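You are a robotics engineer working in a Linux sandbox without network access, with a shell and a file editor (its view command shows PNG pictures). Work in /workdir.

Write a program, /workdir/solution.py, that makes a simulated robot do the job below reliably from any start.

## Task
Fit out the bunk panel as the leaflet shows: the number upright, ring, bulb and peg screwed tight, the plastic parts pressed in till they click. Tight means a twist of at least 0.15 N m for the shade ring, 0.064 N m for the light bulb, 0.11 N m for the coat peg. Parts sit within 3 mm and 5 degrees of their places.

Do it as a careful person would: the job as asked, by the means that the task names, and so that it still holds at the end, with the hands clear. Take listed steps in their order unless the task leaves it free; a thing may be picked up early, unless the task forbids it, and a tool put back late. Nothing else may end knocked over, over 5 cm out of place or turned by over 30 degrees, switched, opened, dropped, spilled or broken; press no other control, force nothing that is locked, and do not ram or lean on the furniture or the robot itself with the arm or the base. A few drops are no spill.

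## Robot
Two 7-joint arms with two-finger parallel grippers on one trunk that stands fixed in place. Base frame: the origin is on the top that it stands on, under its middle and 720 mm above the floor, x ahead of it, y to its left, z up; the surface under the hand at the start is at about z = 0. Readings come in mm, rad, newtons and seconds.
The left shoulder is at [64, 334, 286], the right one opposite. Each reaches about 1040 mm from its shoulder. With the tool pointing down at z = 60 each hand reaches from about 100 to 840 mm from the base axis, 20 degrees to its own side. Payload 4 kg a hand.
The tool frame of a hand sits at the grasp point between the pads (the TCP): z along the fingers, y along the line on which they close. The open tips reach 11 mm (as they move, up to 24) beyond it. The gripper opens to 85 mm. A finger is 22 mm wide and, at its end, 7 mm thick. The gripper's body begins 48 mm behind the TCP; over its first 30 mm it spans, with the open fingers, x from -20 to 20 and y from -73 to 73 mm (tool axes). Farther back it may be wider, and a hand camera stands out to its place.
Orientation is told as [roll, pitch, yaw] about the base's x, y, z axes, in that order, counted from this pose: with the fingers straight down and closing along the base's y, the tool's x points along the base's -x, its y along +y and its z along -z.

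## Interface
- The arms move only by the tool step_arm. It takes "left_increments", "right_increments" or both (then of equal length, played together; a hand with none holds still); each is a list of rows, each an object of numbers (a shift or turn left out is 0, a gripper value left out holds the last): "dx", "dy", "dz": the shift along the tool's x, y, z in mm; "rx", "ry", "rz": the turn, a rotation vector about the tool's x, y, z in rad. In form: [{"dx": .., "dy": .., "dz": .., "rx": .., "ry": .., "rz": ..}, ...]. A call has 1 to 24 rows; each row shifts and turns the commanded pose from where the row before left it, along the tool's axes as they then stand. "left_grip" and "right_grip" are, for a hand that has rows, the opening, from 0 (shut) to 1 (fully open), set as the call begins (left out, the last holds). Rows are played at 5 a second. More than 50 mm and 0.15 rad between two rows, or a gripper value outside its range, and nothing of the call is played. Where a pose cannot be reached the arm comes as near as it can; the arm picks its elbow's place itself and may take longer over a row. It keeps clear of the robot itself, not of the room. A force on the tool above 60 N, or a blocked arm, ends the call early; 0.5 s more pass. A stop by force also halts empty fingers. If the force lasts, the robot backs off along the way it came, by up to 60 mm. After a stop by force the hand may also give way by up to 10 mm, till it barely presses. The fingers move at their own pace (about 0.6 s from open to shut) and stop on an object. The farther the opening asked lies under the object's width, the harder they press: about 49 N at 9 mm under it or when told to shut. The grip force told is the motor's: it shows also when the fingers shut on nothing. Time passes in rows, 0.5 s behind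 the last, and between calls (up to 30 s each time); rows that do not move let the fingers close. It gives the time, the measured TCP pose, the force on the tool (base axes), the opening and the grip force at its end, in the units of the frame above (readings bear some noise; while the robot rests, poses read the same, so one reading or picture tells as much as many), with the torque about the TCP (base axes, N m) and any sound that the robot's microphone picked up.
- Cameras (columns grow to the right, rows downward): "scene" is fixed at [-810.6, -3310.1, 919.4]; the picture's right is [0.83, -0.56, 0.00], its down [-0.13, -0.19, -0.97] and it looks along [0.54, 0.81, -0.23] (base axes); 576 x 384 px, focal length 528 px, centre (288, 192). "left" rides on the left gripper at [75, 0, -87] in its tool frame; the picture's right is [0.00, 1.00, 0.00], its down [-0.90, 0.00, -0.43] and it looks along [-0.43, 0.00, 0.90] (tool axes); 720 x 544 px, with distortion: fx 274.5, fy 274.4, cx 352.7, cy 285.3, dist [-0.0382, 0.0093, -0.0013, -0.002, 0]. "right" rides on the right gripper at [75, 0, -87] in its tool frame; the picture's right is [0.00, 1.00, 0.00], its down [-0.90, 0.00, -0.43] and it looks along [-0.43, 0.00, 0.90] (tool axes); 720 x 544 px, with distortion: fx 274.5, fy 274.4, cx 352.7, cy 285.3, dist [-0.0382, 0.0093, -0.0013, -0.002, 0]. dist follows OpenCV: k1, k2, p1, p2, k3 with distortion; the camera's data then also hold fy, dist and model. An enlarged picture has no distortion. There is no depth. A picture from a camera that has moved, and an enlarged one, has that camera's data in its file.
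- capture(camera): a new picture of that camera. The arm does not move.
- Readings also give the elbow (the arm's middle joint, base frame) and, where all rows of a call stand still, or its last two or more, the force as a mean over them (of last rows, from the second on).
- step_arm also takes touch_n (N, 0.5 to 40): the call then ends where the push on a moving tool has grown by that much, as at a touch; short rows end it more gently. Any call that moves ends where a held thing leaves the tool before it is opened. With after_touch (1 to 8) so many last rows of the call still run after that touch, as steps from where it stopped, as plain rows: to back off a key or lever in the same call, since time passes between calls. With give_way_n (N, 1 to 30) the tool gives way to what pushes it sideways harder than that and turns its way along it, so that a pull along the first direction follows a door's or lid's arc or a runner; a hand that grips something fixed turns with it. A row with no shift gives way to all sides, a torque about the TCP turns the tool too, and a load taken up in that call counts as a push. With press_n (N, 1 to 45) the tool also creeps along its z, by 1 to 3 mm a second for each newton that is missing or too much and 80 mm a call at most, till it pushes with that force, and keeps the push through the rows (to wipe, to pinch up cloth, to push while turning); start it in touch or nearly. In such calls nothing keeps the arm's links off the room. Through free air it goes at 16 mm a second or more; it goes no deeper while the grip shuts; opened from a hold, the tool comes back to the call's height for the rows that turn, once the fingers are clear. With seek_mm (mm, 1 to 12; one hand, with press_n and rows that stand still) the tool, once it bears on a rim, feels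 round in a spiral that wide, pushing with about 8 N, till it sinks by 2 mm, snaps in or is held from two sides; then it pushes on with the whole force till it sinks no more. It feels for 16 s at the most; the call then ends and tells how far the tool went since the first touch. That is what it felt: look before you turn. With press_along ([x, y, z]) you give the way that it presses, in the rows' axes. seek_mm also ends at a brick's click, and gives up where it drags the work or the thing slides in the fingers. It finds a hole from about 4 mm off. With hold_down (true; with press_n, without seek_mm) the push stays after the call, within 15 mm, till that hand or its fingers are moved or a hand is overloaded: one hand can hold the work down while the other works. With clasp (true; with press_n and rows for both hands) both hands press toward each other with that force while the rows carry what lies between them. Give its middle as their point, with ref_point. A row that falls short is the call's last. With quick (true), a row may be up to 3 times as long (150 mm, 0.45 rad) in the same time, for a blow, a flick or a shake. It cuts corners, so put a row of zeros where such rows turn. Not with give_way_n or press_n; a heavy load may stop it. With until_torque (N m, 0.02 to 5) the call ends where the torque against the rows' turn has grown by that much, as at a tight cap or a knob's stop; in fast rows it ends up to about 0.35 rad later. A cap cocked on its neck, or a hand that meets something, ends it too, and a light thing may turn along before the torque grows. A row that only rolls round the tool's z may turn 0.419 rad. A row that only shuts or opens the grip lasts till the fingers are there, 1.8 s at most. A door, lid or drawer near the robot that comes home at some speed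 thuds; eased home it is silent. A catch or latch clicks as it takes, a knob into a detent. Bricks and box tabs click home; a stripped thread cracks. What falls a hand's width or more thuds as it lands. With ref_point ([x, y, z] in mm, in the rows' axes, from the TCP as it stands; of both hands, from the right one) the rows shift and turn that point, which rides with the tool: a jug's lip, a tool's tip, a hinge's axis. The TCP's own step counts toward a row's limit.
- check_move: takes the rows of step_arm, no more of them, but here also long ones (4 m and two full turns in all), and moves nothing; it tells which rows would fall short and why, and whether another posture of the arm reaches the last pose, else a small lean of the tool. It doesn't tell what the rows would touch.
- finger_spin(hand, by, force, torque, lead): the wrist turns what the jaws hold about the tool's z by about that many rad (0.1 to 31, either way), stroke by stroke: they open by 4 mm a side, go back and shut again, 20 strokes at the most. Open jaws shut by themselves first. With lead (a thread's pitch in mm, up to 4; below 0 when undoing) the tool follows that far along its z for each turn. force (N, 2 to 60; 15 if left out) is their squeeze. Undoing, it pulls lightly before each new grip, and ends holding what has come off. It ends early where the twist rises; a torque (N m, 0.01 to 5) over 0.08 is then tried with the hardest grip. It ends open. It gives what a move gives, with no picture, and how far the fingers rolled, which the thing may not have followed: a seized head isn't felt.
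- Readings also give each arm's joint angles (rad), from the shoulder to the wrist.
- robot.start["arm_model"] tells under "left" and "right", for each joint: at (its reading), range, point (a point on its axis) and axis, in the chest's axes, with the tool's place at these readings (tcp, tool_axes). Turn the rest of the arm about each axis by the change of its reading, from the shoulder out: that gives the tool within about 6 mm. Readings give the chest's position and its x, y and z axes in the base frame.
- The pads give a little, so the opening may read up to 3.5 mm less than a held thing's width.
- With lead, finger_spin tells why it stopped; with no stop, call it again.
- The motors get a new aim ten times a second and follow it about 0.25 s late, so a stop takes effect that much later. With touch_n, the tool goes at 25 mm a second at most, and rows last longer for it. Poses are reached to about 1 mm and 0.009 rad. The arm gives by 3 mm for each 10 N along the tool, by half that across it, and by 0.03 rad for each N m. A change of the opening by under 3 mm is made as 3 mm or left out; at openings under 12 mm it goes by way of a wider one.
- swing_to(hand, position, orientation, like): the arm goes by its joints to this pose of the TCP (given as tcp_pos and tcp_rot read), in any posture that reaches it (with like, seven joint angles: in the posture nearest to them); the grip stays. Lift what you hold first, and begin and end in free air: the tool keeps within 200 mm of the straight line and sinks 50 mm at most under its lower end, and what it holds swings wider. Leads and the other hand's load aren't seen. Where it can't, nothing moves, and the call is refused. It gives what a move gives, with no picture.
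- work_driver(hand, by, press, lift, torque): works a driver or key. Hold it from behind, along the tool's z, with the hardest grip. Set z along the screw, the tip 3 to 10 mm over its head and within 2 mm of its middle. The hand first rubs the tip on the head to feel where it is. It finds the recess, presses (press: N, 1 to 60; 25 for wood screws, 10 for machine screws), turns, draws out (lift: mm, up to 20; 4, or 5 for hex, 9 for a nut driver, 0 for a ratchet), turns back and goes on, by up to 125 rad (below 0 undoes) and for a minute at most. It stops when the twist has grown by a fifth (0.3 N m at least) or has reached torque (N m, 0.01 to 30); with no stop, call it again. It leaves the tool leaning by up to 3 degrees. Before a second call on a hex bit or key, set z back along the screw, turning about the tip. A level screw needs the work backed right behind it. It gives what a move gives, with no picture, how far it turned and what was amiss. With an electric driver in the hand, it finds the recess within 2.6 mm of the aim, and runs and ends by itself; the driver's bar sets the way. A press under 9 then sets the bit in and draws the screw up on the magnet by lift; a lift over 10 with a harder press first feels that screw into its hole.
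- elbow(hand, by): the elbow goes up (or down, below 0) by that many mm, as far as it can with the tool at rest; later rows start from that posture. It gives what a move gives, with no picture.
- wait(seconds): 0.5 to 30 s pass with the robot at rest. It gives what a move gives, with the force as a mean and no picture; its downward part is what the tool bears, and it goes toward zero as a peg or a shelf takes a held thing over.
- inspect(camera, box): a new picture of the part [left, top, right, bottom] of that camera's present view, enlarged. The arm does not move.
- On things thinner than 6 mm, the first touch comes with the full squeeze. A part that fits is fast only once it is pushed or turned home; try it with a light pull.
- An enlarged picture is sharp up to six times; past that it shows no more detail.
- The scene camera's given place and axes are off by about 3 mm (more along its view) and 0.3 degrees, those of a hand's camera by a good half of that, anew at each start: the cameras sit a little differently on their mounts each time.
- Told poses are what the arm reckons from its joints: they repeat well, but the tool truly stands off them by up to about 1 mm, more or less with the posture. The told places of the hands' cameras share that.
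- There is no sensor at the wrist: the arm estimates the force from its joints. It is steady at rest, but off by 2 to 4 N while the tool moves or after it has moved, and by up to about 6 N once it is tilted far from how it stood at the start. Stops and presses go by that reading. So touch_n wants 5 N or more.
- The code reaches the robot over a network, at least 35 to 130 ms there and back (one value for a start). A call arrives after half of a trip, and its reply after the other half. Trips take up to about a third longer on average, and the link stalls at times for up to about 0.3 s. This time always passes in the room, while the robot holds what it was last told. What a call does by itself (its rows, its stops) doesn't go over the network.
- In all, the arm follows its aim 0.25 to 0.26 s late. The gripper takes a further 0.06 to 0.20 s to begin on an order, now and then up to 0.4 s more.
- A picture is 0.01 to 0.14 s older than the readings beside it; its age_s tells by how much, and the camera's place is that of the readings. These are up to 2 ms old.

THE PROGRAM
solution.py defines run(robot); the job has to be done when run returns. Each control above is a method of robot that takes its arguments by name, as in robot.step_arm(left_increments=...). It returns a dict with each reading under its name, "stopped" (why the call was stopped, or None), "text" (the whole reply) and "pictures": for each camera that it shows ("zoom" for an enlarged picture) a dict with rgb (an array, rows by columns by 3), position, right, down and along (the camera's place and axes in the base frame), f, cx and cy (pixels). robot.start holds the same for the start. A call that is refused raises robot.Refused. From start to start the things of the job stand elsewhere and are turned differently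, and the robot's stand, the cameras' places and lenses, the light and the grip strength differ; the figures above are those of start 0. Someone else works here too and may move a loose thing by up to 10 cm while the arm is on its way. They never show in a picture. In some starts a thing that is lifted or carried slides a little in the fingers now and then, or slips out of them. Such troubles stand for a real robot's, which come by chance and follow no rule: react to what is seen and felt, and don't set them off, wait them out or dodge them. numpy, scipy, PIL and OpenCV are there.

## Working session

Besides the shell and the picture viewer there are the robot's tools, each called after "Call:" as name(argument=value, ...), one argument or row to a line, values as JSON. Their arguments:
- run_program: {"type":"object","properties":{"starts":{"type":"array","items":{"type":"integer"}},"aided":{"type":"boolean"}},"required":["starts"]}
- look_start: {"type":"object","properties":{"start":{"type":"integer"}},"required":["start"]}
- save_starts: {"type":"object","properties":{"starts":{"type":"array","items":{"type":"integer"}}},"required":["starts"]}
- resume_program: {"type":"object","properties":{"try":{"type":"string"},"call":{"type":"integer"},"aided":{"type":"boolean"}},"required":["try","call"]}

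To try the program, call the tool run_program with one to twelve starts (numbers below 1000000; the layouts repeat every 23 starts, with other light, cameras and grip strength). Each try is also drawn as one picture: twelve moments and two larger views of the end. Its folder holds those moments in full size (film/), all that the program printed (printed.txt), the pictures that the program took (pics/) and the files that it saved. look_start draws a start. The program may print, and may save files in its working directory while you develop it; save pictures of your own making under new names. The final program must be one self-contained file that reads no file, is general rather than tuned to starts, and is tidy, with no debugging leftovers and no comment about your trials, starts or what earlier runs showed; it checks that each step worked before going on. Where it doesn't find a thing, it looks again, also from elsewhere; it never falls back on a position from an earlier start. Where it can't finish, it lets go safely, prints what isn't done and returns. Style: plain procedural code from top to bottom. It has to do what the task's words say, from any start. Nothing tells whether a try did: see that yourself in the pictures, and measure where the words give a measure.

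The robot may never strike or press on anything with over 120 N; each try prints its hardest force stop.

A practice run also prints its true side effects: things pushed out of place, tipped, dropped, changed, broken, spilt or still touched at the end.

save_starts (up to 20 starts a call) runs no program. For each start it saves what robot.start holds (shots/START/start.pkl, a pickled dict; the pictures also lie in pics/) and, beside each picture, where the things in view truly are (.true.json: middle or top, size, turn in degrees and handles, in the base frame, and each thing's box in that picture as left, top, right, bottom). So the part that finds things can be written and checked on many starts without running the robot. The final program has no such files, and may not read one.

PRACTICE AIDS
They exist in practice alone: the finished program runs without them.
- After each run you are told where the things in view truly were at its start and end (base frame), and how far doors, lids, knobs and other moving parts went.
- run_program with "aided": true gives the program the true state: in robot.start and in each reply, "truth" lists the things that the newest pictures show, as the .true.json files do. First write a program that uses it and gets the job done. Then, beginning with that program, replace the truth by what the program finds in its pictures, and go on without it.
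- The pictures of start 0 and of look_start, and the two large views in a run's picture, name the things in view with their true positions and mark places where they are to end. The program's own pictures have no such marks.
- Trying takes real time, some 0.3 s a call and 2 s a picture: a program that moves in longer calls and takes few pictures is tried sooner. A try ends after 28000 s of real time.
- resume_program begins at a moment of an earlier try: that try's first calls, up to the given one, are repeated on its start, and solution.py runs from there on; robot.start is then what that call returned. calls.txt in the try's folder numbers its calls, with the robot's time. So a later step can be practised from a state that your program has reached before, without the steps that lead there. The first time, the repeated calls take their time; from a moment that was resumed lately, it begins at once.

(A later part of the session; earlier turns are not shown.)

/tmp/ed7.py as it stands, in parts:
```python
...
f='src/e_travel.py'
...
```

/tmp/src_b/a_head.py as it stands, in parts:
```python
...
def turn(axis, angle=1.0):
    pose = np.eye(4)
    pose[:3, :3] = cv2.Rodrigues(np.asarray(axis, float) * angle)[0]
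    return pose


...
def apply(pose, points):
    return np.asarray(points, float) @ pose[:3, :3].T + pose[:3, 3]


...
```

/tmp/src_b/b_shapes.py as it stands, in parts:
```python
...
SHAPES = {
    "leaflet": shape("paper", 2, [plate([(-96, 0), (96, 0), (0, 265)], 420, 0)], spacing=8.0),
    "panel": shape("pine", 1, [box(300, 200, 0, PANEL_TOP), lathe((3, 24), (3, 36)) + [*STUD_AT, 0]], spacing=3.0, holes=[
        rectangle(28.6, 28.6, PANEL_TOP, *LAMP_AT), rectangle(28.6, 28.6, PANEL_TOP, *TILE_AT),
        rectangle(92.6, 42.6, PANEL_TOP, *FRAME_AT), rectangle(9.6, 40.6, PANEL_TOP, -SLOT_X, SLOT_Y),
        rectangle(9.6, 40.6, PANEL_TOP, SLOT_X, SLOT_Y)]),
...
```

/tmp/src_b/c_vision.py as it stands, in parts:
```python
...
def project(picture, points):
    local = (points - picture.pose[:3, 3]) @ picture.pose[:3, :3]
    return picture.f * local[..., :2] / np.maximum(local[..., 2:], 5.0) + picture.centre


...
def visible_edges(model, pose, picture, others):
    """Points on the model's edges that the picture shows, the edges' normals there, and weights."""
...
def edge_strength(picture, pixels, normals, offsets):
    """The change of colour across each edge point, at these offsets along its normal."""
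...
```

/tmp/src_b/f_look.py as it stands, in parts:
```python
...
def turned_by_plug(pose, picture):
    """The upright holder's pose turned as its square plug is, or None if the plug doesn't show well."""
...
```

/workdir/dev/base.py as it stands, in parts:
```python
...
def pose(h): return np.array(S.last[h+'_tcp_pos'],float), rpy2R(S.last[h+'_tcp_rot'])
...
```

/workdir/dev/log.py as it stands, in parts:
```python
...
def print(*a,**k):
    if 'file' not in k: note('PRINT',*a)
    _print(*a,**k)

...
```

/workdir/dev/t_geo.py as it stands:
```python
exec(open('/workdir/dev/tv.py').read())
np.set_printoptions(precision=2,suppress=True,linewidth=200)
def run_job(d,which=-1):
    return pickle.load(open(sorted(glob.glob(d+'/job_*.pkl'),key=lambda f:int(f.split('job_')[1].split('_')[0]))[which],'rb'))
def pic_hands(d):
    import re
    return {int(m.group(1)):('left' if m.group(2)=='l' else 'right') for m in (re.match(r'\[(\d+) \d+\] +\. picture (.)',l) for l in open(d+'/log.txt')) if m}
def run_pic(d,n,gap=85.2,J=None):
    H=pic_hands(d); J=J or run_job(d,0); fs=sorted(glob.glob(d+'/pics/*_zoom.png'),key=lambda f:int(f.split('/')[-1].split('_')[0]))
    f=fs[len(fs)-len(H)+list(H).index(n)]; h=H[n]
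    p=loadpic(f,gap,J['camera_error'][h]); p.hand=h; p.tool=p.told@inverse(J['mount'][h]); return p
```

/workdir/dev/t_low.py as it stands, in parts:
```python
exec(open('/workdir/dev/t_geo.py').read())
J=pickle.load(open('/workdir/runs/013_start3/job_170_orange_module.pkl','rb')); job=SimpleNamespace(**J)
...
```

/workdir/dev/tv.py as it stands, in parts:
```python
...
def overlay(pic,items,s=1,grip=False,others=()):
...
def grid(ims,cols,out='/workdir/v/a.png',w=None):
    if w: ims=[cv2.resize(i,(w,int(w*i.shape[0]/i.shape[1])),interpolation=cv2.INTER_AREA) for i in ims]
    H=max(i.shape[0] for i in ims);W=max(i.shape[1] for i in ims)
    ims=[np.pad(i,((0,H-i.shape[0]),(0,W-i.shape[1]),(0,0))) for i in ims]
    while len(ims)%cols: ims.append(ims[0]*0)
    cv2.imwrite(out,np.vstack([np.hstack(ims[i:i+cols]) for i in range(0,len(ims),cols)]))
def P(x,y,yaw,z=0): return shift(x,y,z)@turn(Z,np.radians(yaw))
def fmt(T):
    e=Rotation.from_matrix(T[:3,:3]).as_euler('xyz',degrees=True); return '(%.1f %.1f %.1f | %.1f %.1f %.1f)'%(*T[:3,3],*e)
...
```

```bash
cd /workdir; python3 dev/lg.py 028_start76 30 135 | cut -c1-200 | head -70
```

```text
38  first_look
38 95s ===== holder
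41  seen_again holder True a0.78 (427.4 -284.7 0.8 | 0.1 0 7.4)
41  look_from_aside holder True (427.4 -284.7 0.8 | 0.1 0 -26.6)
44  seen_again holder True a0.82 (427.2 -283.4 0.2 | 0 -0.1 -26.8)
44  approach holder right cost 3.3 open 42 lean 0/0 base panel from (427.2 -283.4 0.2 | 0.1 0 -26.6) to (350.7 304.3 10 | 0 0 -1.9)
48  low_way 25 poses z 71 65 65 65 65 65 89 89 89
49   r 24 F [1.2,-3.4,2.2] gap 13.5 0 part(-5.4 90.3 41 | 0.2 0 85.9) @24 the held thing left the tool
49  travel TROUBLE the right arm did not get through (@24 the held thing left the tool; the commanded pose is now the measured one)
49  line_up TROUBLE the right arm did not get through (@24 the held thing left the tool; the commanded pose is now the measured one)
49  seat_part TROUBLE the right arm did not get through (@24 the held thing left the tool; the commanded pose is now the measured one)
49  PRINT Trying again: the right arm did not get through (@24 the held thing left the tool; the commanded pose is now the measured one).
61  best_match holder [53,59,61] table 0.42 (458.2 166.3 31.7 | -179.9 66.4 -152.4) space 0.19 (93.1 -87.9 30.1 | 16.2 -25.5 38.1)
61  find_again holder(458.2 166.3 31.7 | -179.9 66.4 -152.4)
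61 167s ===== holder
61  plan_staging holder right cost 4.7 open 42 lean 21/22 base None from (458.2 166.3 31.7 | -179.9 66.4 -152.4) to (442.6 109.9 30.3 | 180 67 -150)
66  seen_again holder True a0.85 (458.4 166.2 30.6 | -179.8 66 -152.7)
66  approach holder right cost 4.7 open 42 lean 21/22 base None from (458.4 166.2 30.6 | -179.8 66 -152.7) to (442.6 109.9 30.3 | 180 67 -150)
68   r 12 {touch_n: 9} -> [477.2,177.2,56.3] F [0.2,-2.9,0.9] gap 41.6 0.4 @11 touch
70  take TROUBLE the fingers missed the holder
70  PRINT Trying again: the fingers missed the holder.
78  best_match holder [73,76,78] table 0.28 (463.2 166.2 31.3 | -179.9 67.1 -143.4) space 0.48 (463.3 166.6 30.7 | 155 65.3 -172.1)
78  find_again holder(463.3 166.6 30.7 | 155 65.3 -172.1)
78 213s ===== holder
78  plan_staging holder right cost 7.3 open 35 lean 23/25 base None from (463.3 166.6 30.7 | 155 65.3 -172.1) to (439.9 120 30.3 | 180 67 180)
80  seen_again holder True a0.86 (463.4 167.2 29.9 | 155 65.2 -172.1)
80  approach holder right cost 7.3 open 35 lean 23/25 base None from (463.4 167.2 29.9 | 155 65.2 -172.1) to (439.9 120 30.3 | 180 67 180)
82   r 13 {touch_n: 9} -> [476.6,179.5,60.7] F [-0.8,-2.5,2.5] gap 34.8 0.1 @11 touch
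84  take TROUBLE the fingers missed the holder
84  PRINT Trying again: the fingers missed the holder.
93  best_match holder [87,90,93] table 0.27 (467.3 170 31.3 | -180 67 -145.2) space 0.46 (467.4 170.4 30.8 | 157.1 65.8 -171.4)
93  find_again holder(467.4 170.4 30.8 | 157.1 65.8 -171.4)
93 250s ===== holder
93  plan_staging holder right cost 9.2 open 42 lean 53/53 base None from (467.4 170.4 30.8 | 157.1 65.8 -171.4) to (439.9 0 30.3 | 180 67 180)
96  seen_again holder True a0.84 (467.4 171.3 30.5 | 157.2 65.6 -171.4)
96  approach holder right cost 9.2 open 42 lean 53/53 base None from (467.4 171.3 30.5 | 157.2 65.6 -171.4) to (439.9 0 30.3 | 180 67 180)
98   r 13 {touch_n: 9} -> [471.5,176.1,39] F [1.2,-2.1,2.6] gap 41.6 0 @13 touch
100  take TROUBLE the fingers missed the holder
100  PRINT Trying again: the fingers missed the holder.
111  best_match holder [107,109,111] table 0.33 (480.4 183.8 29.7 | 179.8 67.2 -148.4) space 0.27 (497.8 191.5 40.3 | -169.8 8.1 30.2)
111  find_again holder(480.4 183.8 29.7 | 179.8 67.2 -148.4) cpu 5.2
111 289s ===== holder
111  plan_staging holder None
111  approach TROUBLE no way to take the holder
111  PRINT Trying again: no way to take the holder.
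118  best_match holder [113,115,118] table 0.36 (480.5 184.1 30.8 | 179.8 67.3 -148.5) space 0.59 (480.5 184.3 30.5 | 154.2 65.2 -175.8)
118  find_again holder(480.5 184.3 30.5 | 154.2 65.2 -175.8)
118 304s ===== holder
118  plan_staging holder None
118  approach TROUBLE no way to take the holder
118  PRINT Trying again: no way to take the holder.
126  best_match holder [121,123,126] table 0.33 (480.6 183.9 30.2 | 179.8 67.3 -148) space 0.50 (480.4 184.2 29.9 | 153.8 65.3 -176.2)
126  find_again holder(480.4 184.2 29.9 | 153.8 65.3 -176.2)
126 321s ===== holder
126  plan_staging holder None
126  approach TROUBLE no way to take the holder
126  PRINT Trying again: no way to take the holder.
134  best_match holder [129,131,134] table 0.36 (480.2 184.4 31.2 | 179.8 67.1 -149.3) space 0.60 (480.4 184.4 30.6 | 154.1 65.1 -176)
134  find_again holder(480.4 184.4 30.6 | 154.1 65.1 -176)
134 338s ===== holder
134  plan_staging holder None
134  approach TROUBLE no way to take the holder
134  PRINT Trying again: no way to take the holder.
```

```bash
cd /workdir; ls runs/028_start76/o0[6-9]*  runs/028_start76/o11*| tr '\n' ' '; python3 - <<'E'
exec(open('/workdir/dev/tv.py').read())
d='/workdir/runs/028_start76/'
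fs=[glob.glob(d+p)[0] for p in ('o066*','o080*','o096*','o113*','o115*','o118*')]
grid([cv2.imread(f) for f in fs],3,w=560)
E
```

```text
runs/028_start76/o061_match_holder.jpg runs/028_start76/o066_seen_holder.jpg runs/028_start76/o073_match_holder.jpg runs/028_start76/o076_match_holder.jpg runs/028_start76/o078_match_holder.jpg runs/028_start76/o080_seen_holder.jpg runs/028_start76/o087_match_holder.jpg runs/028_start76/o090_match_holder.jpg runs/028_start76/o093_match_holder.jpg runs/028_start76/o096_seen_holder.jpg runs/028_start76/o111_match_holder.jpg runs/028_start76/o113_match_holder.jpg runs/028_start76/o115_match_holder.jpg runs/028_start76/o118_match_holder.jpg 
```

View /workdir/v/a.png

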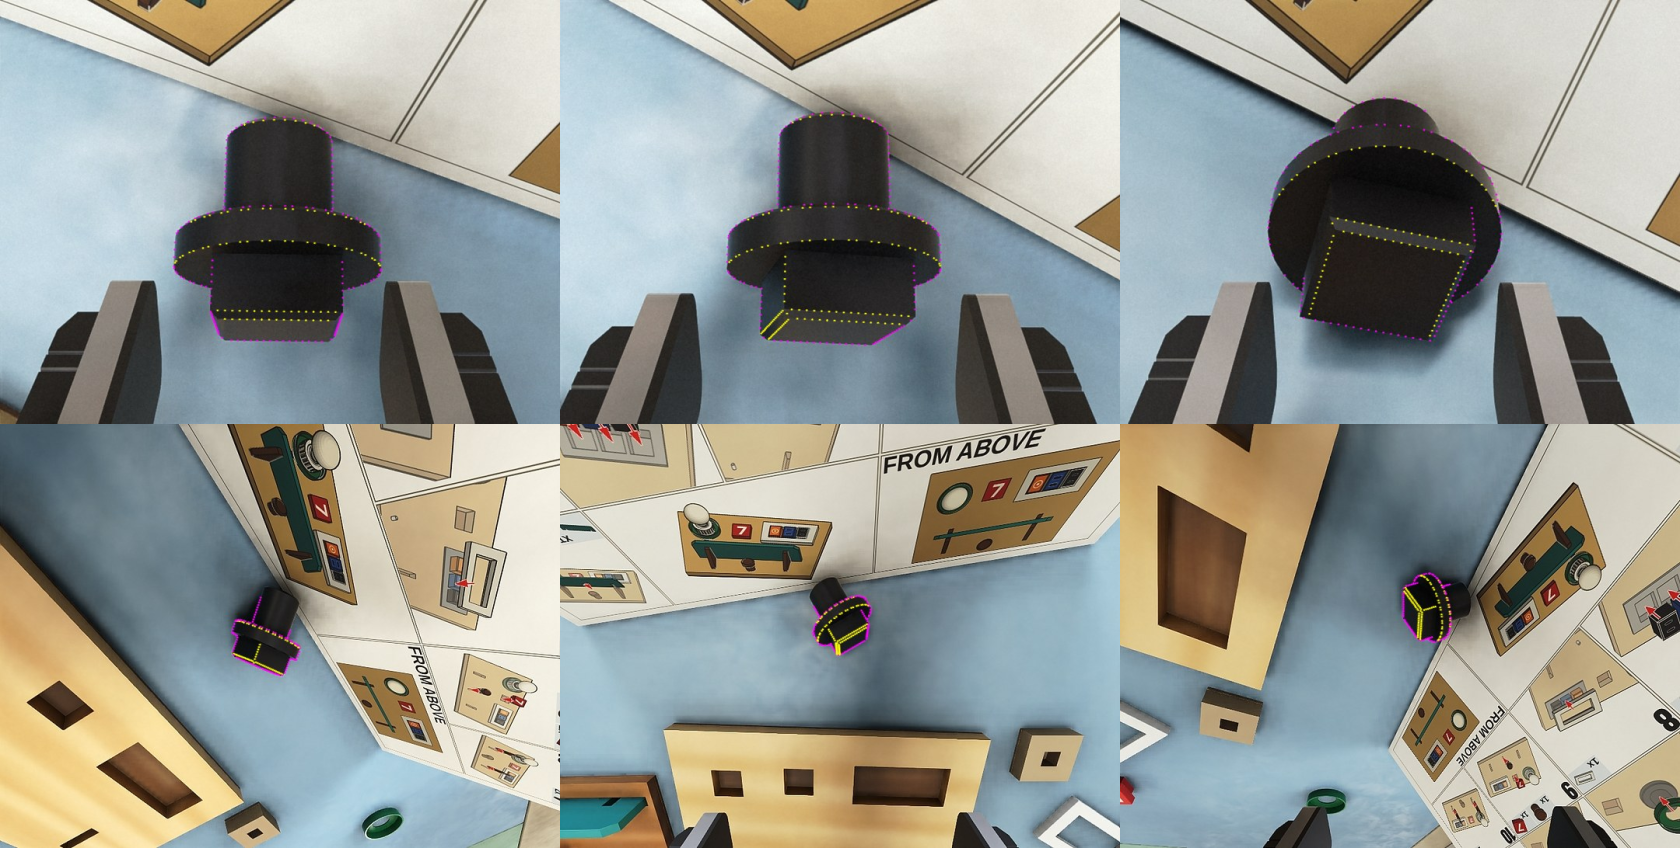

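```bash
cd /workdir; for s in 71 73 75 79 80 81; do echo "== $s"; python3 dev/lg.py 028_start$s | grep -E "left the tool$|find_again|best_match|None$|met some|missed" | grep -v "PRINT\|line_up\|seat_part\|set_down\|travel TR\|recover TR" | cut -c1-175; done
```

```text
== 71
101   r 5 F [-0.8,-1.7,-0.8] gap 46.4 0 part(294.1 -429.3 19.8 | 0.1 -0.3 40.2) @3 the held thing left the tool
110  best_match shade [105,108,110] table 0.74 (364.6 -430.4 0.1 | 0.1 0 -0.6) space 0.75 (364.6 -430.3 0.1 | 0.3 0.3 -28.4)
110  find_again shade(364.6 -430.4 0.1 | 0.1 0 14.4)
415  best_match black module [410,413,415] table 0.42 (518.8 -232.1 12.6 | -108.6 89.8 -96.8) space 0.50 (518.8 -232.2 12.6 | -114.1 88.9 -102.3)
415  find_again black module(548.2 -226.1 12.4 | -65.9 -88.9 77.7)
507  low_way None
571  low_way None
== 73
474  plan_staging cover None
484  best_match cover [479,481,484] table 0.56 (194.6 -338.6 0.5 | 0.3 -0.1 131.1) space 0.56 (194.5 -338.6 0.4 | 0.6 -0.1 131.1)
484  find_again cover(194.6 -338.6 0.5 | -0.3 0.1 -48.9)
532   l 4 {press_n: 3} -> [343.5,168.9,61.6] F [0.8,-0.7,0.8] gap 40.4 0.1 @3 the held thing left the tool
== 75
85  plan_staging ring None
92  best_match ring [87,89,92] table 0.16 (509.5 -193.9 18.9 | -0.8 90 172.8) space 0.17 (326.8 -111 35.3 | -137.8 37.9 -116.3)
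112  best_match ring [97,100,103,106,109,112] table 0.14 (373.7 -305.1 19.2 | -7.4 90 -6.2) space 0.21 (374.7 -305 18.5 | -12 84.9 -11.4)
119  best_match ring [115,117,119] table 0.15 (368.5 -300.3 0.7 | 0 0 -4.4) space 0.10 (374 -303.6 20.7 | 179.9 70.5 179.7)
134  best_match ring [124,127,131,134] table 0.29 (145.3 373.8 -0.8 | 0 0 -26.6) space 0.23 (144.2 366.8 1.3 | -12.7 -4.4 -23.9)
144  best_match ring [138,141,144] table 0.53 (145.9 373.4 -0.1 | 0 -0.1 -41.8) space 0.51 (145.9 373.5 -0.2 | 0 -0.4 -1)
144  find_again ring(145.9 373.4 -0.1 | 0 -0.1 -26.8) cpu 14
503  best_match cover [497,500,503] table 0.58 (189.1 -569.7 0.7 | 0 -0.1 54.8) space 0.58 (189.1 -569.7 0.8 | -0.2 -0.1 54.8)
503  find_again cover(189.1 -569.7 0.7 | 0 0.1 -125.2)
511   r 24 F [-0.6,-1.1,0.9] gap 45.6 0.1 part(257.2 158.2 40.6 | 0.3 -0.5 -11) @20 the held thing left the tool
519  best_match cover [515,517,519] table 0.50 (456.5 -388.4 0.4 | 0.1 0 74.4) space 0.50 (456 -388.1 1 | -0.4 -0.4 74.8)
519  find_again cover(456.5 -388.4 0.4 | -0.1 0 -105.6)
547   r 4 {press_n: 9} -> [343.2,-172.3,62.1] F [-0.7,-0.4,0.2] gap 41.2 0.1 @3 the held thing left the tool
581   l 24 F [1.8,-0.7,-0.3] gap 18.1 0.1 part(-355.3 108.9 12.4 | 0.2 0.4 -44.9) @6 the held thing left the tool
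589  best_match peg [585,587,589] table 0.42 (437.2 308.5 10.5 | -0.1 81.8 -130.7) space 0.55 (437.1 308.3 10 | 2.6 80 -128)
589  find_again peg(437.1 308.3 10 | 2.6 80 -128)
== 79
191   r 20 F [-4.3,0,-0.2] gap 0 45.7 part(185.9 49.1 44.8 | -0.2 -0.2 -176.8) @14 the held thing left the tool
199  best_match frame [195,197,199] table 0.11 (378.4 -462.5 -0.4 | 0 0 129.4) space 0.20 (376.1 -466.8 30.5 | -168.8 14 -53.2)
219  best_match frame [204,207,210,213,216,219] table 0.31 (379 -455.5 1.8 | 0 -0.1 121.8) space 0.59 (377.8 -453.6 14.7 | -12 -15.1 126.5) cpu 6.6
227  best_match frame [222,225,227] table 0.11 (382.6 -466.2 0.7 | 0 0 128) space 0.23 (739.1 -424.3 41.2 | -0.8 -17.3 -1.3)
242  best_match frame [232,235,239,242] table 0.28 (381.3 -454.4 0.3 | 0 0.1 -60.8) space 0.40 (375.8 -459.7 44 | -173.1 3.7 -60.2)
251  best_match frame [245,248,251] table 0.13 (385.6 -453 0.1 | 0 0.1 -62.3) space 0.19 (718.6 -457.1 25 | 2.8 -3.7 96.9)
270  best_match frame [256,258,261,265,267,270] table 0.29 (378.4 -456.2 1.5 | 0.1 0 -56.8) space 0.63 (377.4 -454.1 14.3 | -10.1 -14.9 126.2) cpu 5.9
277  best_match frame [273,275,277] table 0.09 (392.2 -478.6 0.8 | 0 -0.1 -56.8) space 0.08 (580.6 -777.9 36.3 | 0.1 6.4 129.8)
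277  find_again TROUBLE the frame was not found
286  best_match frame [281,283,286] table 0.11 (376.5 -434.2 -0.5 | 0 0 102.5) space 0.35 (747.8 -384.3 30.3 | -177.7 -5.5 -100.9)
286  find_again frame(747.8 -384.3 30.3 | -177.7 -5.5 -100.9)
286  plan_staging frame None
296  best_match frame [290,293,296] table 0.00 None space 0.02 (744.6 -599.9 35.9 | -98.5 -8.1 -93.5)
316  best_match frame [301,304,307,310,313,316] table 0.25 (381.6 -460.2 0.4 | 0 0 123) space 0.62 (377.6 -453.9 14.5 | -10.7 -15.1 126.4) cpu 6.9
324  best_match frame [319,322,324] table 0.12 (383.6 -467 0.6 | 0 0 126.8) space 0.19 (727.8 -423.9 58.8 | 178.1 1.2 -176.9)
339  best_match frame [329,332,336,339] table 0.27 (381.1 -454.8 0.6 | 0 0.1 -60.8) space 0.43 (382.1 -453.5 20.5 | -30.4 -12.3 125)
347  best_match frame [342,345,347] table 0.15 (377.4 -458.6 1.3 | 0 0 -53) space 0.23 (735.4 -423 43.7 | 0.2 -17.2 0.2)
366  best_match frame [352,354,357,361,363,366] table 0.29 (378.1 -461.7 0.7 | 0 0 -51.3) space 0.63 (377.4 -454 14.8 | -10.4 -15.1 126.3) cpu 5.2
374  best_match frame [369,372,374] table 0.14 (382.8 -466.1 2.3 | 0 0 126.8) space 0.21 (692.4 -415.8 80.3 | 178.6 3.3 -178.1)
374  find_again TROUBLE the frame was not found
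383  best_match frame [378,381,383] table 0.02 (599.5 -298.5 0 | 0 0 -112.7) space 0.12 (600.7 -296.5 13.7 | 34.7 5.8 60.7)
403  best_match frame [388,391,394,397,400,403] table 0.33 (378.2 -456.3 2.5 | 0 0 -56.8) space 0.63 (377.5 -453.9 14.2 | -10.9 -15 126.4) cpu 6.2
412  best_match frame [406,409,412] table 0.10 (385.6 -466.6 -0.1 | 0.1 0 -60) space 0.48 (377.4 -453.8 15.3 | -10.3 -15 126.3)
412  find_again frame(377.4 -453.8 15.3 | -10.3 -15 126.3) cpu 12.8
588   r 18 F [-1.5,-1.2,1.4] gap 19.5 0.1 part(290.9 61.9 14.1 | 0.1 -0.1 -179.2) @6 the held thing left the tool
598  best_match blue module [592,594,598] table 0.57 (403.6 -522.7 1.3 | -0.1 0 -94.2) space 0.57 (403.6 -522.7 1.3 | 0.2 0.1 85.8)
598  find_again blue module(403.6 -522.7 1.3 | 0.1 0 85.8)
717   r 4 {press_n: 30} -> [346.9,-257.6,62.2] F [-3.3,1.4,1.7] gap 39.5 0.2 @3 the held thing left the tool
== 80
53   l 20 F [-0.4,0.1,-0.7] gap 14.1 0.1 part(112.2 -57.9 36.7 | 0.2 0.4 149.4) @10 the held thing left the tool
62  best_match holder [57,60,62] table 0.07 (234.3 68.7 47.1 | 180 0 166.8) space 0.52 (224.7 53.5 53.5 | 154.9 65.2 -142.7) cpu 5.7
62  find_again holder(224.7 53.5 53.5 | 154.9 65.2 -142.7) cpu 6.1
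187  best_match holder [183,185,187] table 0.35 (455 305 0.9 | 0 0 70.5) space 0.36 (455.1 305 0.9 | -0.1 0 33.6) cpu 5.3
187  find_again holder(455 305 0.9 | 0 0 70.5) cpu 5.7
301  take TROUBLE the fingers missed the frame
309  best_match frame [304,306,309] table 0.62 (95 64.2 0 | 0.2 0 -84) space 0.63 (95.1 64.2 0.1 | -0.6 0 96)
309  find_again frame(95 64.2 0 | 0.2 0 -84)
579   l 24 F [-0.2,1,-0.8] gap 45.5 0.1 part(315.5 -127.7 13.4 | -0.6 0.3 94) @8 the held thing left the tool
589  best_match cover [583,586,589] table 0.55 (142.1 -153.9 0.1 | 0.1 -0.1 167.9) space 0.55 (142 -153.9 0 | -0.3 0.1 -12.1)
589  find_again cover(142.1 -153.9 0.1 | -0.1 0.1 -12.1)
620   l 4 {press_n: 3} -> [349.8,137,62] F [0.4,1.1,-0.6] gap 40.7 0.1 @3 the held thing left the tool
== 81
117  take TROUBLE the fingers missed the ring
124  best_match ring [120,122,124] table 0.31 (386.6 371.6 -0.3 | 0 0 19.3) space 0.40 (427.2 54.2 45.2 | -83.1 65.7 -79.3)
124  find_again ring(427.2 54.2 45.2 | -72.8 80.4 -68.6)
136  best_match ring [131,133,136] table 0.04 (520.8 -2 0.2 | 0 0 2.8) space 0.20 (393.5 -115.6 2.5 | 43.4 -65.8 -27.5)
157  best_match ring [142,145,148,151,154,157] table 0.34 (388.4 373.1 1 | 0 0 -23.6) space 0.21 (392.7 -104.5 17.8 | 156.5 85.2 -27.2)
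164  best_match ring [159,162,164] table 0.35 (387 372.7 1.2 | -0.1 -0.1 22.6) space 0.35 (387.1 372.6 1.2 | -0.9 -0.6 18.9)
164  find_again ring(387 372.7 1.2 | 0 -0.1 -22.4) cpu 8.1
247   r 21 F [-1.6,0,-0.4] gap 0 44.7 part(199.2 97.9 43.3 | 0.3 -0.5 -31.8) @15 the held thing left the tool
257  best_match frame [252,255,257] table 0.52 (453.9 -318.1 0.2 | 0 0 -123.9) space 0.52 (453.9 -318.1 0.3 | 0 -0.2 56.2)
257  find_again frame(453.9 -318.1 0.2 | 0 0 -123.9)
640   r 3 F [-1.8,0.4,0.3] gap 23.5 0.1 part(477.5 6.8 20.9 | -0.1 0.4 141.4) @3 the held thing left the tool
648  best_match tile [644,646,648] table 0.61 (332.9 -573.9 0.2 | 0 -0.1 54.5) space 0.61 (333 -573.7 0.3 | 0.1 -0.7 54.4)
648  find_again tile(332.9 -573.9 0.2 | 0 -0.1 54.5)
```

```bash
cd /workdir; python3 dev/lg.py 028_start80 62 182 | grep -v "low_way\|TROUBLE\|base panel" | cut -c1-165 | awk 'NR<14 || /=====|approach|held/' | head -34; echo; python3 dev/lg.py 028_start71 360 408 | grep -v "low_way\|TROUBLE" | cut -c1-165 | head -20
```

```text
62  best_match holder [57,60,62] table 0.07 (234.3 68.7 47.1 | 180 0 166.8) space 0.52 (224.7 53.5 53.5 | 154.9 65.2 -142.7) cpu 5.7
62  find_again holder(224.7 53.5 53.5 | 154.9 65.2 -142.7) cpu 6.1
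62 167s ===== holder
62  plan_staging holder right cost 5.8 open 42 lean 23/41 base None from (224.7 53.5 53.5 | 154.9 65.2 -142.7) to (443 240 9.9 | 0 51 0)
68  seen_again holder True a0.74 (224.5 53.3 54.5 | 154.9 65.2 -142.3)
68  approach holder right cost 5.8 open 42 lean 23/41 base None from (224.5 53.3 54.5 | 154.9 65.2 -142.3) to (443 240 9.9 | 0 51 0)
77  held holder a0.75 (1.3 0.6 -0.2 | 0.3 -0.1 0.7)
81 208s ===== holder
81  plan_staging holder right cost 5.1 open 42 lean 9/60 base None from (443 240 9.9 | 0 51 0) to (460 300 0 | 0 0 30)
83  seen_again holder True a0.74 (442.9 240 10.3 | 0 51.2 0.5)
83  approach holder right cost 5.1 open 42 lean 9/60 base None from (442.9 240 10.3 | 0 51.2 0.5) to (460 300 0 | 0 0 30)
92  held holder a0.82 (1.1 0.4 0.4 | 0.3 -0.4 0.5)
96 232s ===== holder
115  held holder a0.72 (-0.2 0.6 0.7 | -0.1 0.8 0.2)
118  held holder a0.70 (0.7 -0.1 -0.7 | -0.1 0.1 0)
128  held holder a0.72 (0 -0.4 0.3 | 0.1 0.6 0.1)
137  held holder a0.73 (0.1 0.1 0.2 | 0 0 0)
146  held holder a0.73 (0.1 0.1 -0.6 | 0 0.3 0)
155  held holder a0.73 (-0.2 0.4 -0.2 | 0 0.3 0)
165  held holder a0.71 (0.2 -0.5 0.5 | 0 0.1 -0.1)
177  held holder a0.79 (0.3 0.1 -0.7 | 0 -0.1 -0.3)

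364  base panel a0.83 change (0.1 -0.2 -0.5 | 0 0 0)
364  base panel a0.88 change (0 0.1 0.2 | 0 0 0)
364  seated blue module 0.87 (0.1 0 0.6 | 0 0.1 0)
364 875s ===== black module
368  seen_again black module True a0.90 (512.8 -233.7 12.3 | 116.1 89.9 127.9)
368  look_from_aside black module True (542.1 -227.6 12.3 | 63.9 -89.9 -52.1)
368  plan_staging black module left cost 5.5 open 48 lean 45/45 base None from (542.1 -227.6 12.3 | 63.9 -89.9 -52.1) to (520 -180 0 | 0 0 -150)
371  seen_again black module True a0.86 (540.6 -227.8 12 | 167.1 -89.9 -155.4)
371  approach black module left cost 5.5 open 48 lean 45/45 base None from (540.6 -227.8 12 | 167.1 -89.9 -155.4) to (520 -180 0 | 0 0 -150)
381  held black module a0.46 (2.7 0.3 -0.8 | -0.7 1.4 0.4)
384   l 6 {touch_n: 7} F [1.8,1,2.5] gap 32 54 part(363.2 -174.5 13.4 | 0.4 1 -129.7) @4 touch
388  held black module a0.44 (1.8 0.5 0.8 | -0.5 1.4 1)
391   l 6 {touch_n: 7} F [1.1,0.3,2] gap 32 53.5 part(364 -172.8 11.4 | -0.3 0.3 -129) @4 touch
394  held black module a0.47 (1.4 -0.1 1.8 | -0.1 1 0.3)
397   l 5 {touch_n: 7} F [2.8,-1,2.3] gap 32 54 part(363.2 -173.6 9.4 | 0.1 0.1 -129.4) @4 touch
399  PRINT Trying again: the black module met something.
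404  held black module a0.39 (0.9 0.2 0.2 | 0.1 -2.5 0)
```

```bash
cd /workdir; python3 dev/lg.py 028_start80 96 135 -v | grep -v "low_way\|TROUBLE\|base panel\|swing\|picture" | cut -c1-165 | head -22; python3 - <<'E'
exec(open('/workdir/dev/tv.py').read())
d='/workdir/runs/028_start80/'; e='/workdir/runs/028_start71/'
fs=[glob.glob(p)[0] for p in (d+'o115_held*',d+'o11[67]_base*',d+'o177_held*',e+'o371*',e+'o381_held*',e+'o394_held*')]
grid([cv2.imread(f) for f in fs],3,w=560)
E
```

```text
96 232s ===== holder
100  seen_again holder True a0.75 (460 300 0 | 0 0 30) -> (453.8 305.8 0.6 | 0 0 29.7)
100  look_from_aside holder True (453.8 305.8 0.6 | 0 0 29.7)
106  seen_again holder True a0.75 (453.8 305.8 0.6 | 0 0 29.7) -> (454.3 305.3 0.5 | 0 0 73.4)
108   l 13 {touch_n: 9} -> [454.4,305.3,50.8] F [0.3,0.6,-0.6] gap 42 0.1
115  held holder a0.72 (-0.2 0.6 0.7 | -0.1 0.8 0.2)
118  held holder a0.70 (0.7 -0.1 -0.7 | -0.1 0.1 0)
121   l 9 {touch_n: 7} F [0.7,0.8,0.1] gap 25.3 49.2 part(-98.3 46.3 24.5 | 0 0.1 90.3) @3 touch
122   l 6 {press_n: 12} F [-1.1,0.3,13.8] gap 25.3 48.7 part(-98 46.2 24.3 | 0.2 0.1 90.3)
123   l 6 {press_n: 10,seek_mm: 4} F [1,2.1,2.9] gap 25.3 47.8 part(-94.8 55.2 24.2 | -0.2 0 89.3) {the left tool went since the first touch: [8.9,-2.8,-0.1]}
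124   l 4 {press_n: 3} F [0.6,2.2,2.6] gap 25.3 47.6 part(-94.7 54 24.2 | -0.2 0 89.5)
128  held holder a0.72 (0 -0.4 0.3 | 0.1 0.6 0.1)
131   l 8 {touch_n: 7} F [1,0.6,0.9] gap 25.3 48.2 part(-97.9 46.1 24.1 | 0.1 0.1 90.3) @3 touch
132   l 6 {press_n: 12} F [-1.1,1,11.6] gap 25.3 48 part(-97.9 46.4 24 | 0.1 0.1 90.3)
133   l 6 {press_n: 10,seek_mm: 4} F [-2,-7.7,9.6] gap 25.3 48 part(-98.3 46.4 24.1 | -0.5 -0.1 87.8) {the left tool went since the first touch: [0,0.9,0]}
134   l 4 {press_n: 3} F [1.8,-3.8,2.2] gap 25.3 47.8 part(-98.1 46.7 24.1 | -0.4 -0.2 89.1)
```

View /workdir/v/a.png

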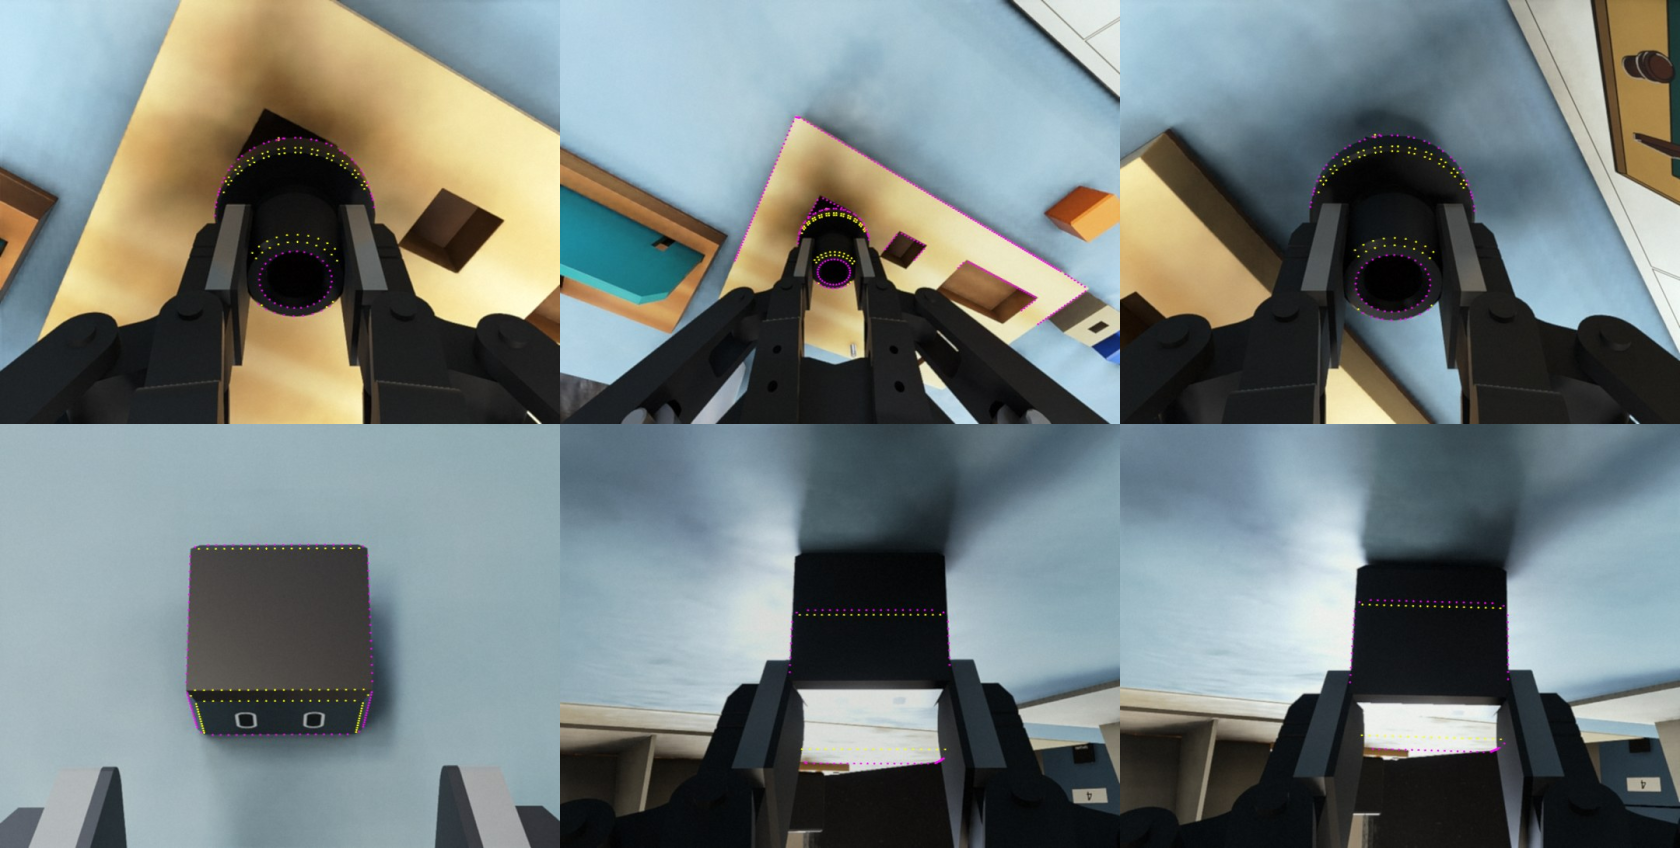

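```bash
cd /workdir; python3 dev/lg.py 028_start80 176 215 | grep  "aside\|seen_again\|approach" | cut -c1-165; python3 - <<'E'
exec(open('/workdir/dev/t_geo.py').read())
d='/workdir/runs/028_start80'
ns=[int(f.split('/')[-1][1:4]) for f in sorted(glob.glob(d+'/o*_seen_holder.jpg'))]; print(ns)
ims=[]
for n in (100,[k for k in ns if k>187][0]):
    p=run_pic(d,n); pose=P(453.8,305.8,29.7,0.6) if n==100 else P(455,305,70.5,0.9)
    def sharpness(pose):
        points, normals, _ = visible_edges(SHAPES["holder"], pose, p, ())
        low = points[:, 2] < 13
        pixels = project(p, apply(pose, points[low]))
        s = edge_strength(p, pixels, normals[low], np.arange(-1.0, 2.0)).max(axis=1) if low.any() else 0
        return np.sum(s / (s + 15)) / (low.sum() + 3)
    print(n,np.round([sharpness(pose@turn(Z,y)) for y in np.radians(np.arange(-45,45,3))],2))
    q=turned_by_plug(pose,p); print(q is not None and fmt(q))
    p.rgb=np.clip(p.rgb/255,0,1)**0.5*255
    ims+=[overlay(p,[]),overlay(p,[(SHAPES['holder'],q if q is not None else pose)])]
grid([i[100:480,150:570] for i in ims],4)
E
```

```text
189  seen_again holder True a0.75 (455 305.1 0.9 | 0 -0.1 50.3)
189  look_from_aside holder True (455 305.1 0.9 | 0 -0.1 40.3)
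192  seen_again holder True a0.79 (454.9 305 0.4 | -0.1 -0.1 40.4)
192  approach holder left cost 3.3 open 42 lean 0/0 base panel from (454.9 305 0.4 | 0 -0.1 40.3) to (343.9 304.6 9.8 | 0 0 90.9)
213  seen_again shade True a0.90 (367.4 -160.1 0.5 | 0 -0.1 -12.8)
213  approach shade left cost 3.7 open 74 lean 0/0 base panel from (367.4 -160.1 0.5 | 0 -0.1 -12.8) to (344.4 304.8 31.6 | 0 0 46)
[42, 48, 68, 83, 100, 106, 189, 192]
100 [0.17 0.19 0.2  0.17 0.17 0.17 0.16 0.18 0.18 0.2  0.21 0.26 0.27 0.26 0.3  0.41 0.32 0.23 0.21 0.19 0.17 0.16 0.14 0.14 0.13 0.13 0.14 0.14 0.14 0.15]
(453.8 305.8 0.6 | 0.0 0.0 29.7)
189 [0.14 0.16 0.14 0.15 0.2  0.34 0.21 0.18 0.15 0.12 0.13 0.11 0.12 0.12 0.13 0.17 0.18 0.15 0.11 0.11 0.11 0.1  0.12 0.11 0.12 0.13 0.11 0.11 0.12 0.13]
(455.0 305.0 0.9 | 0.0 0.0 40.5)
```

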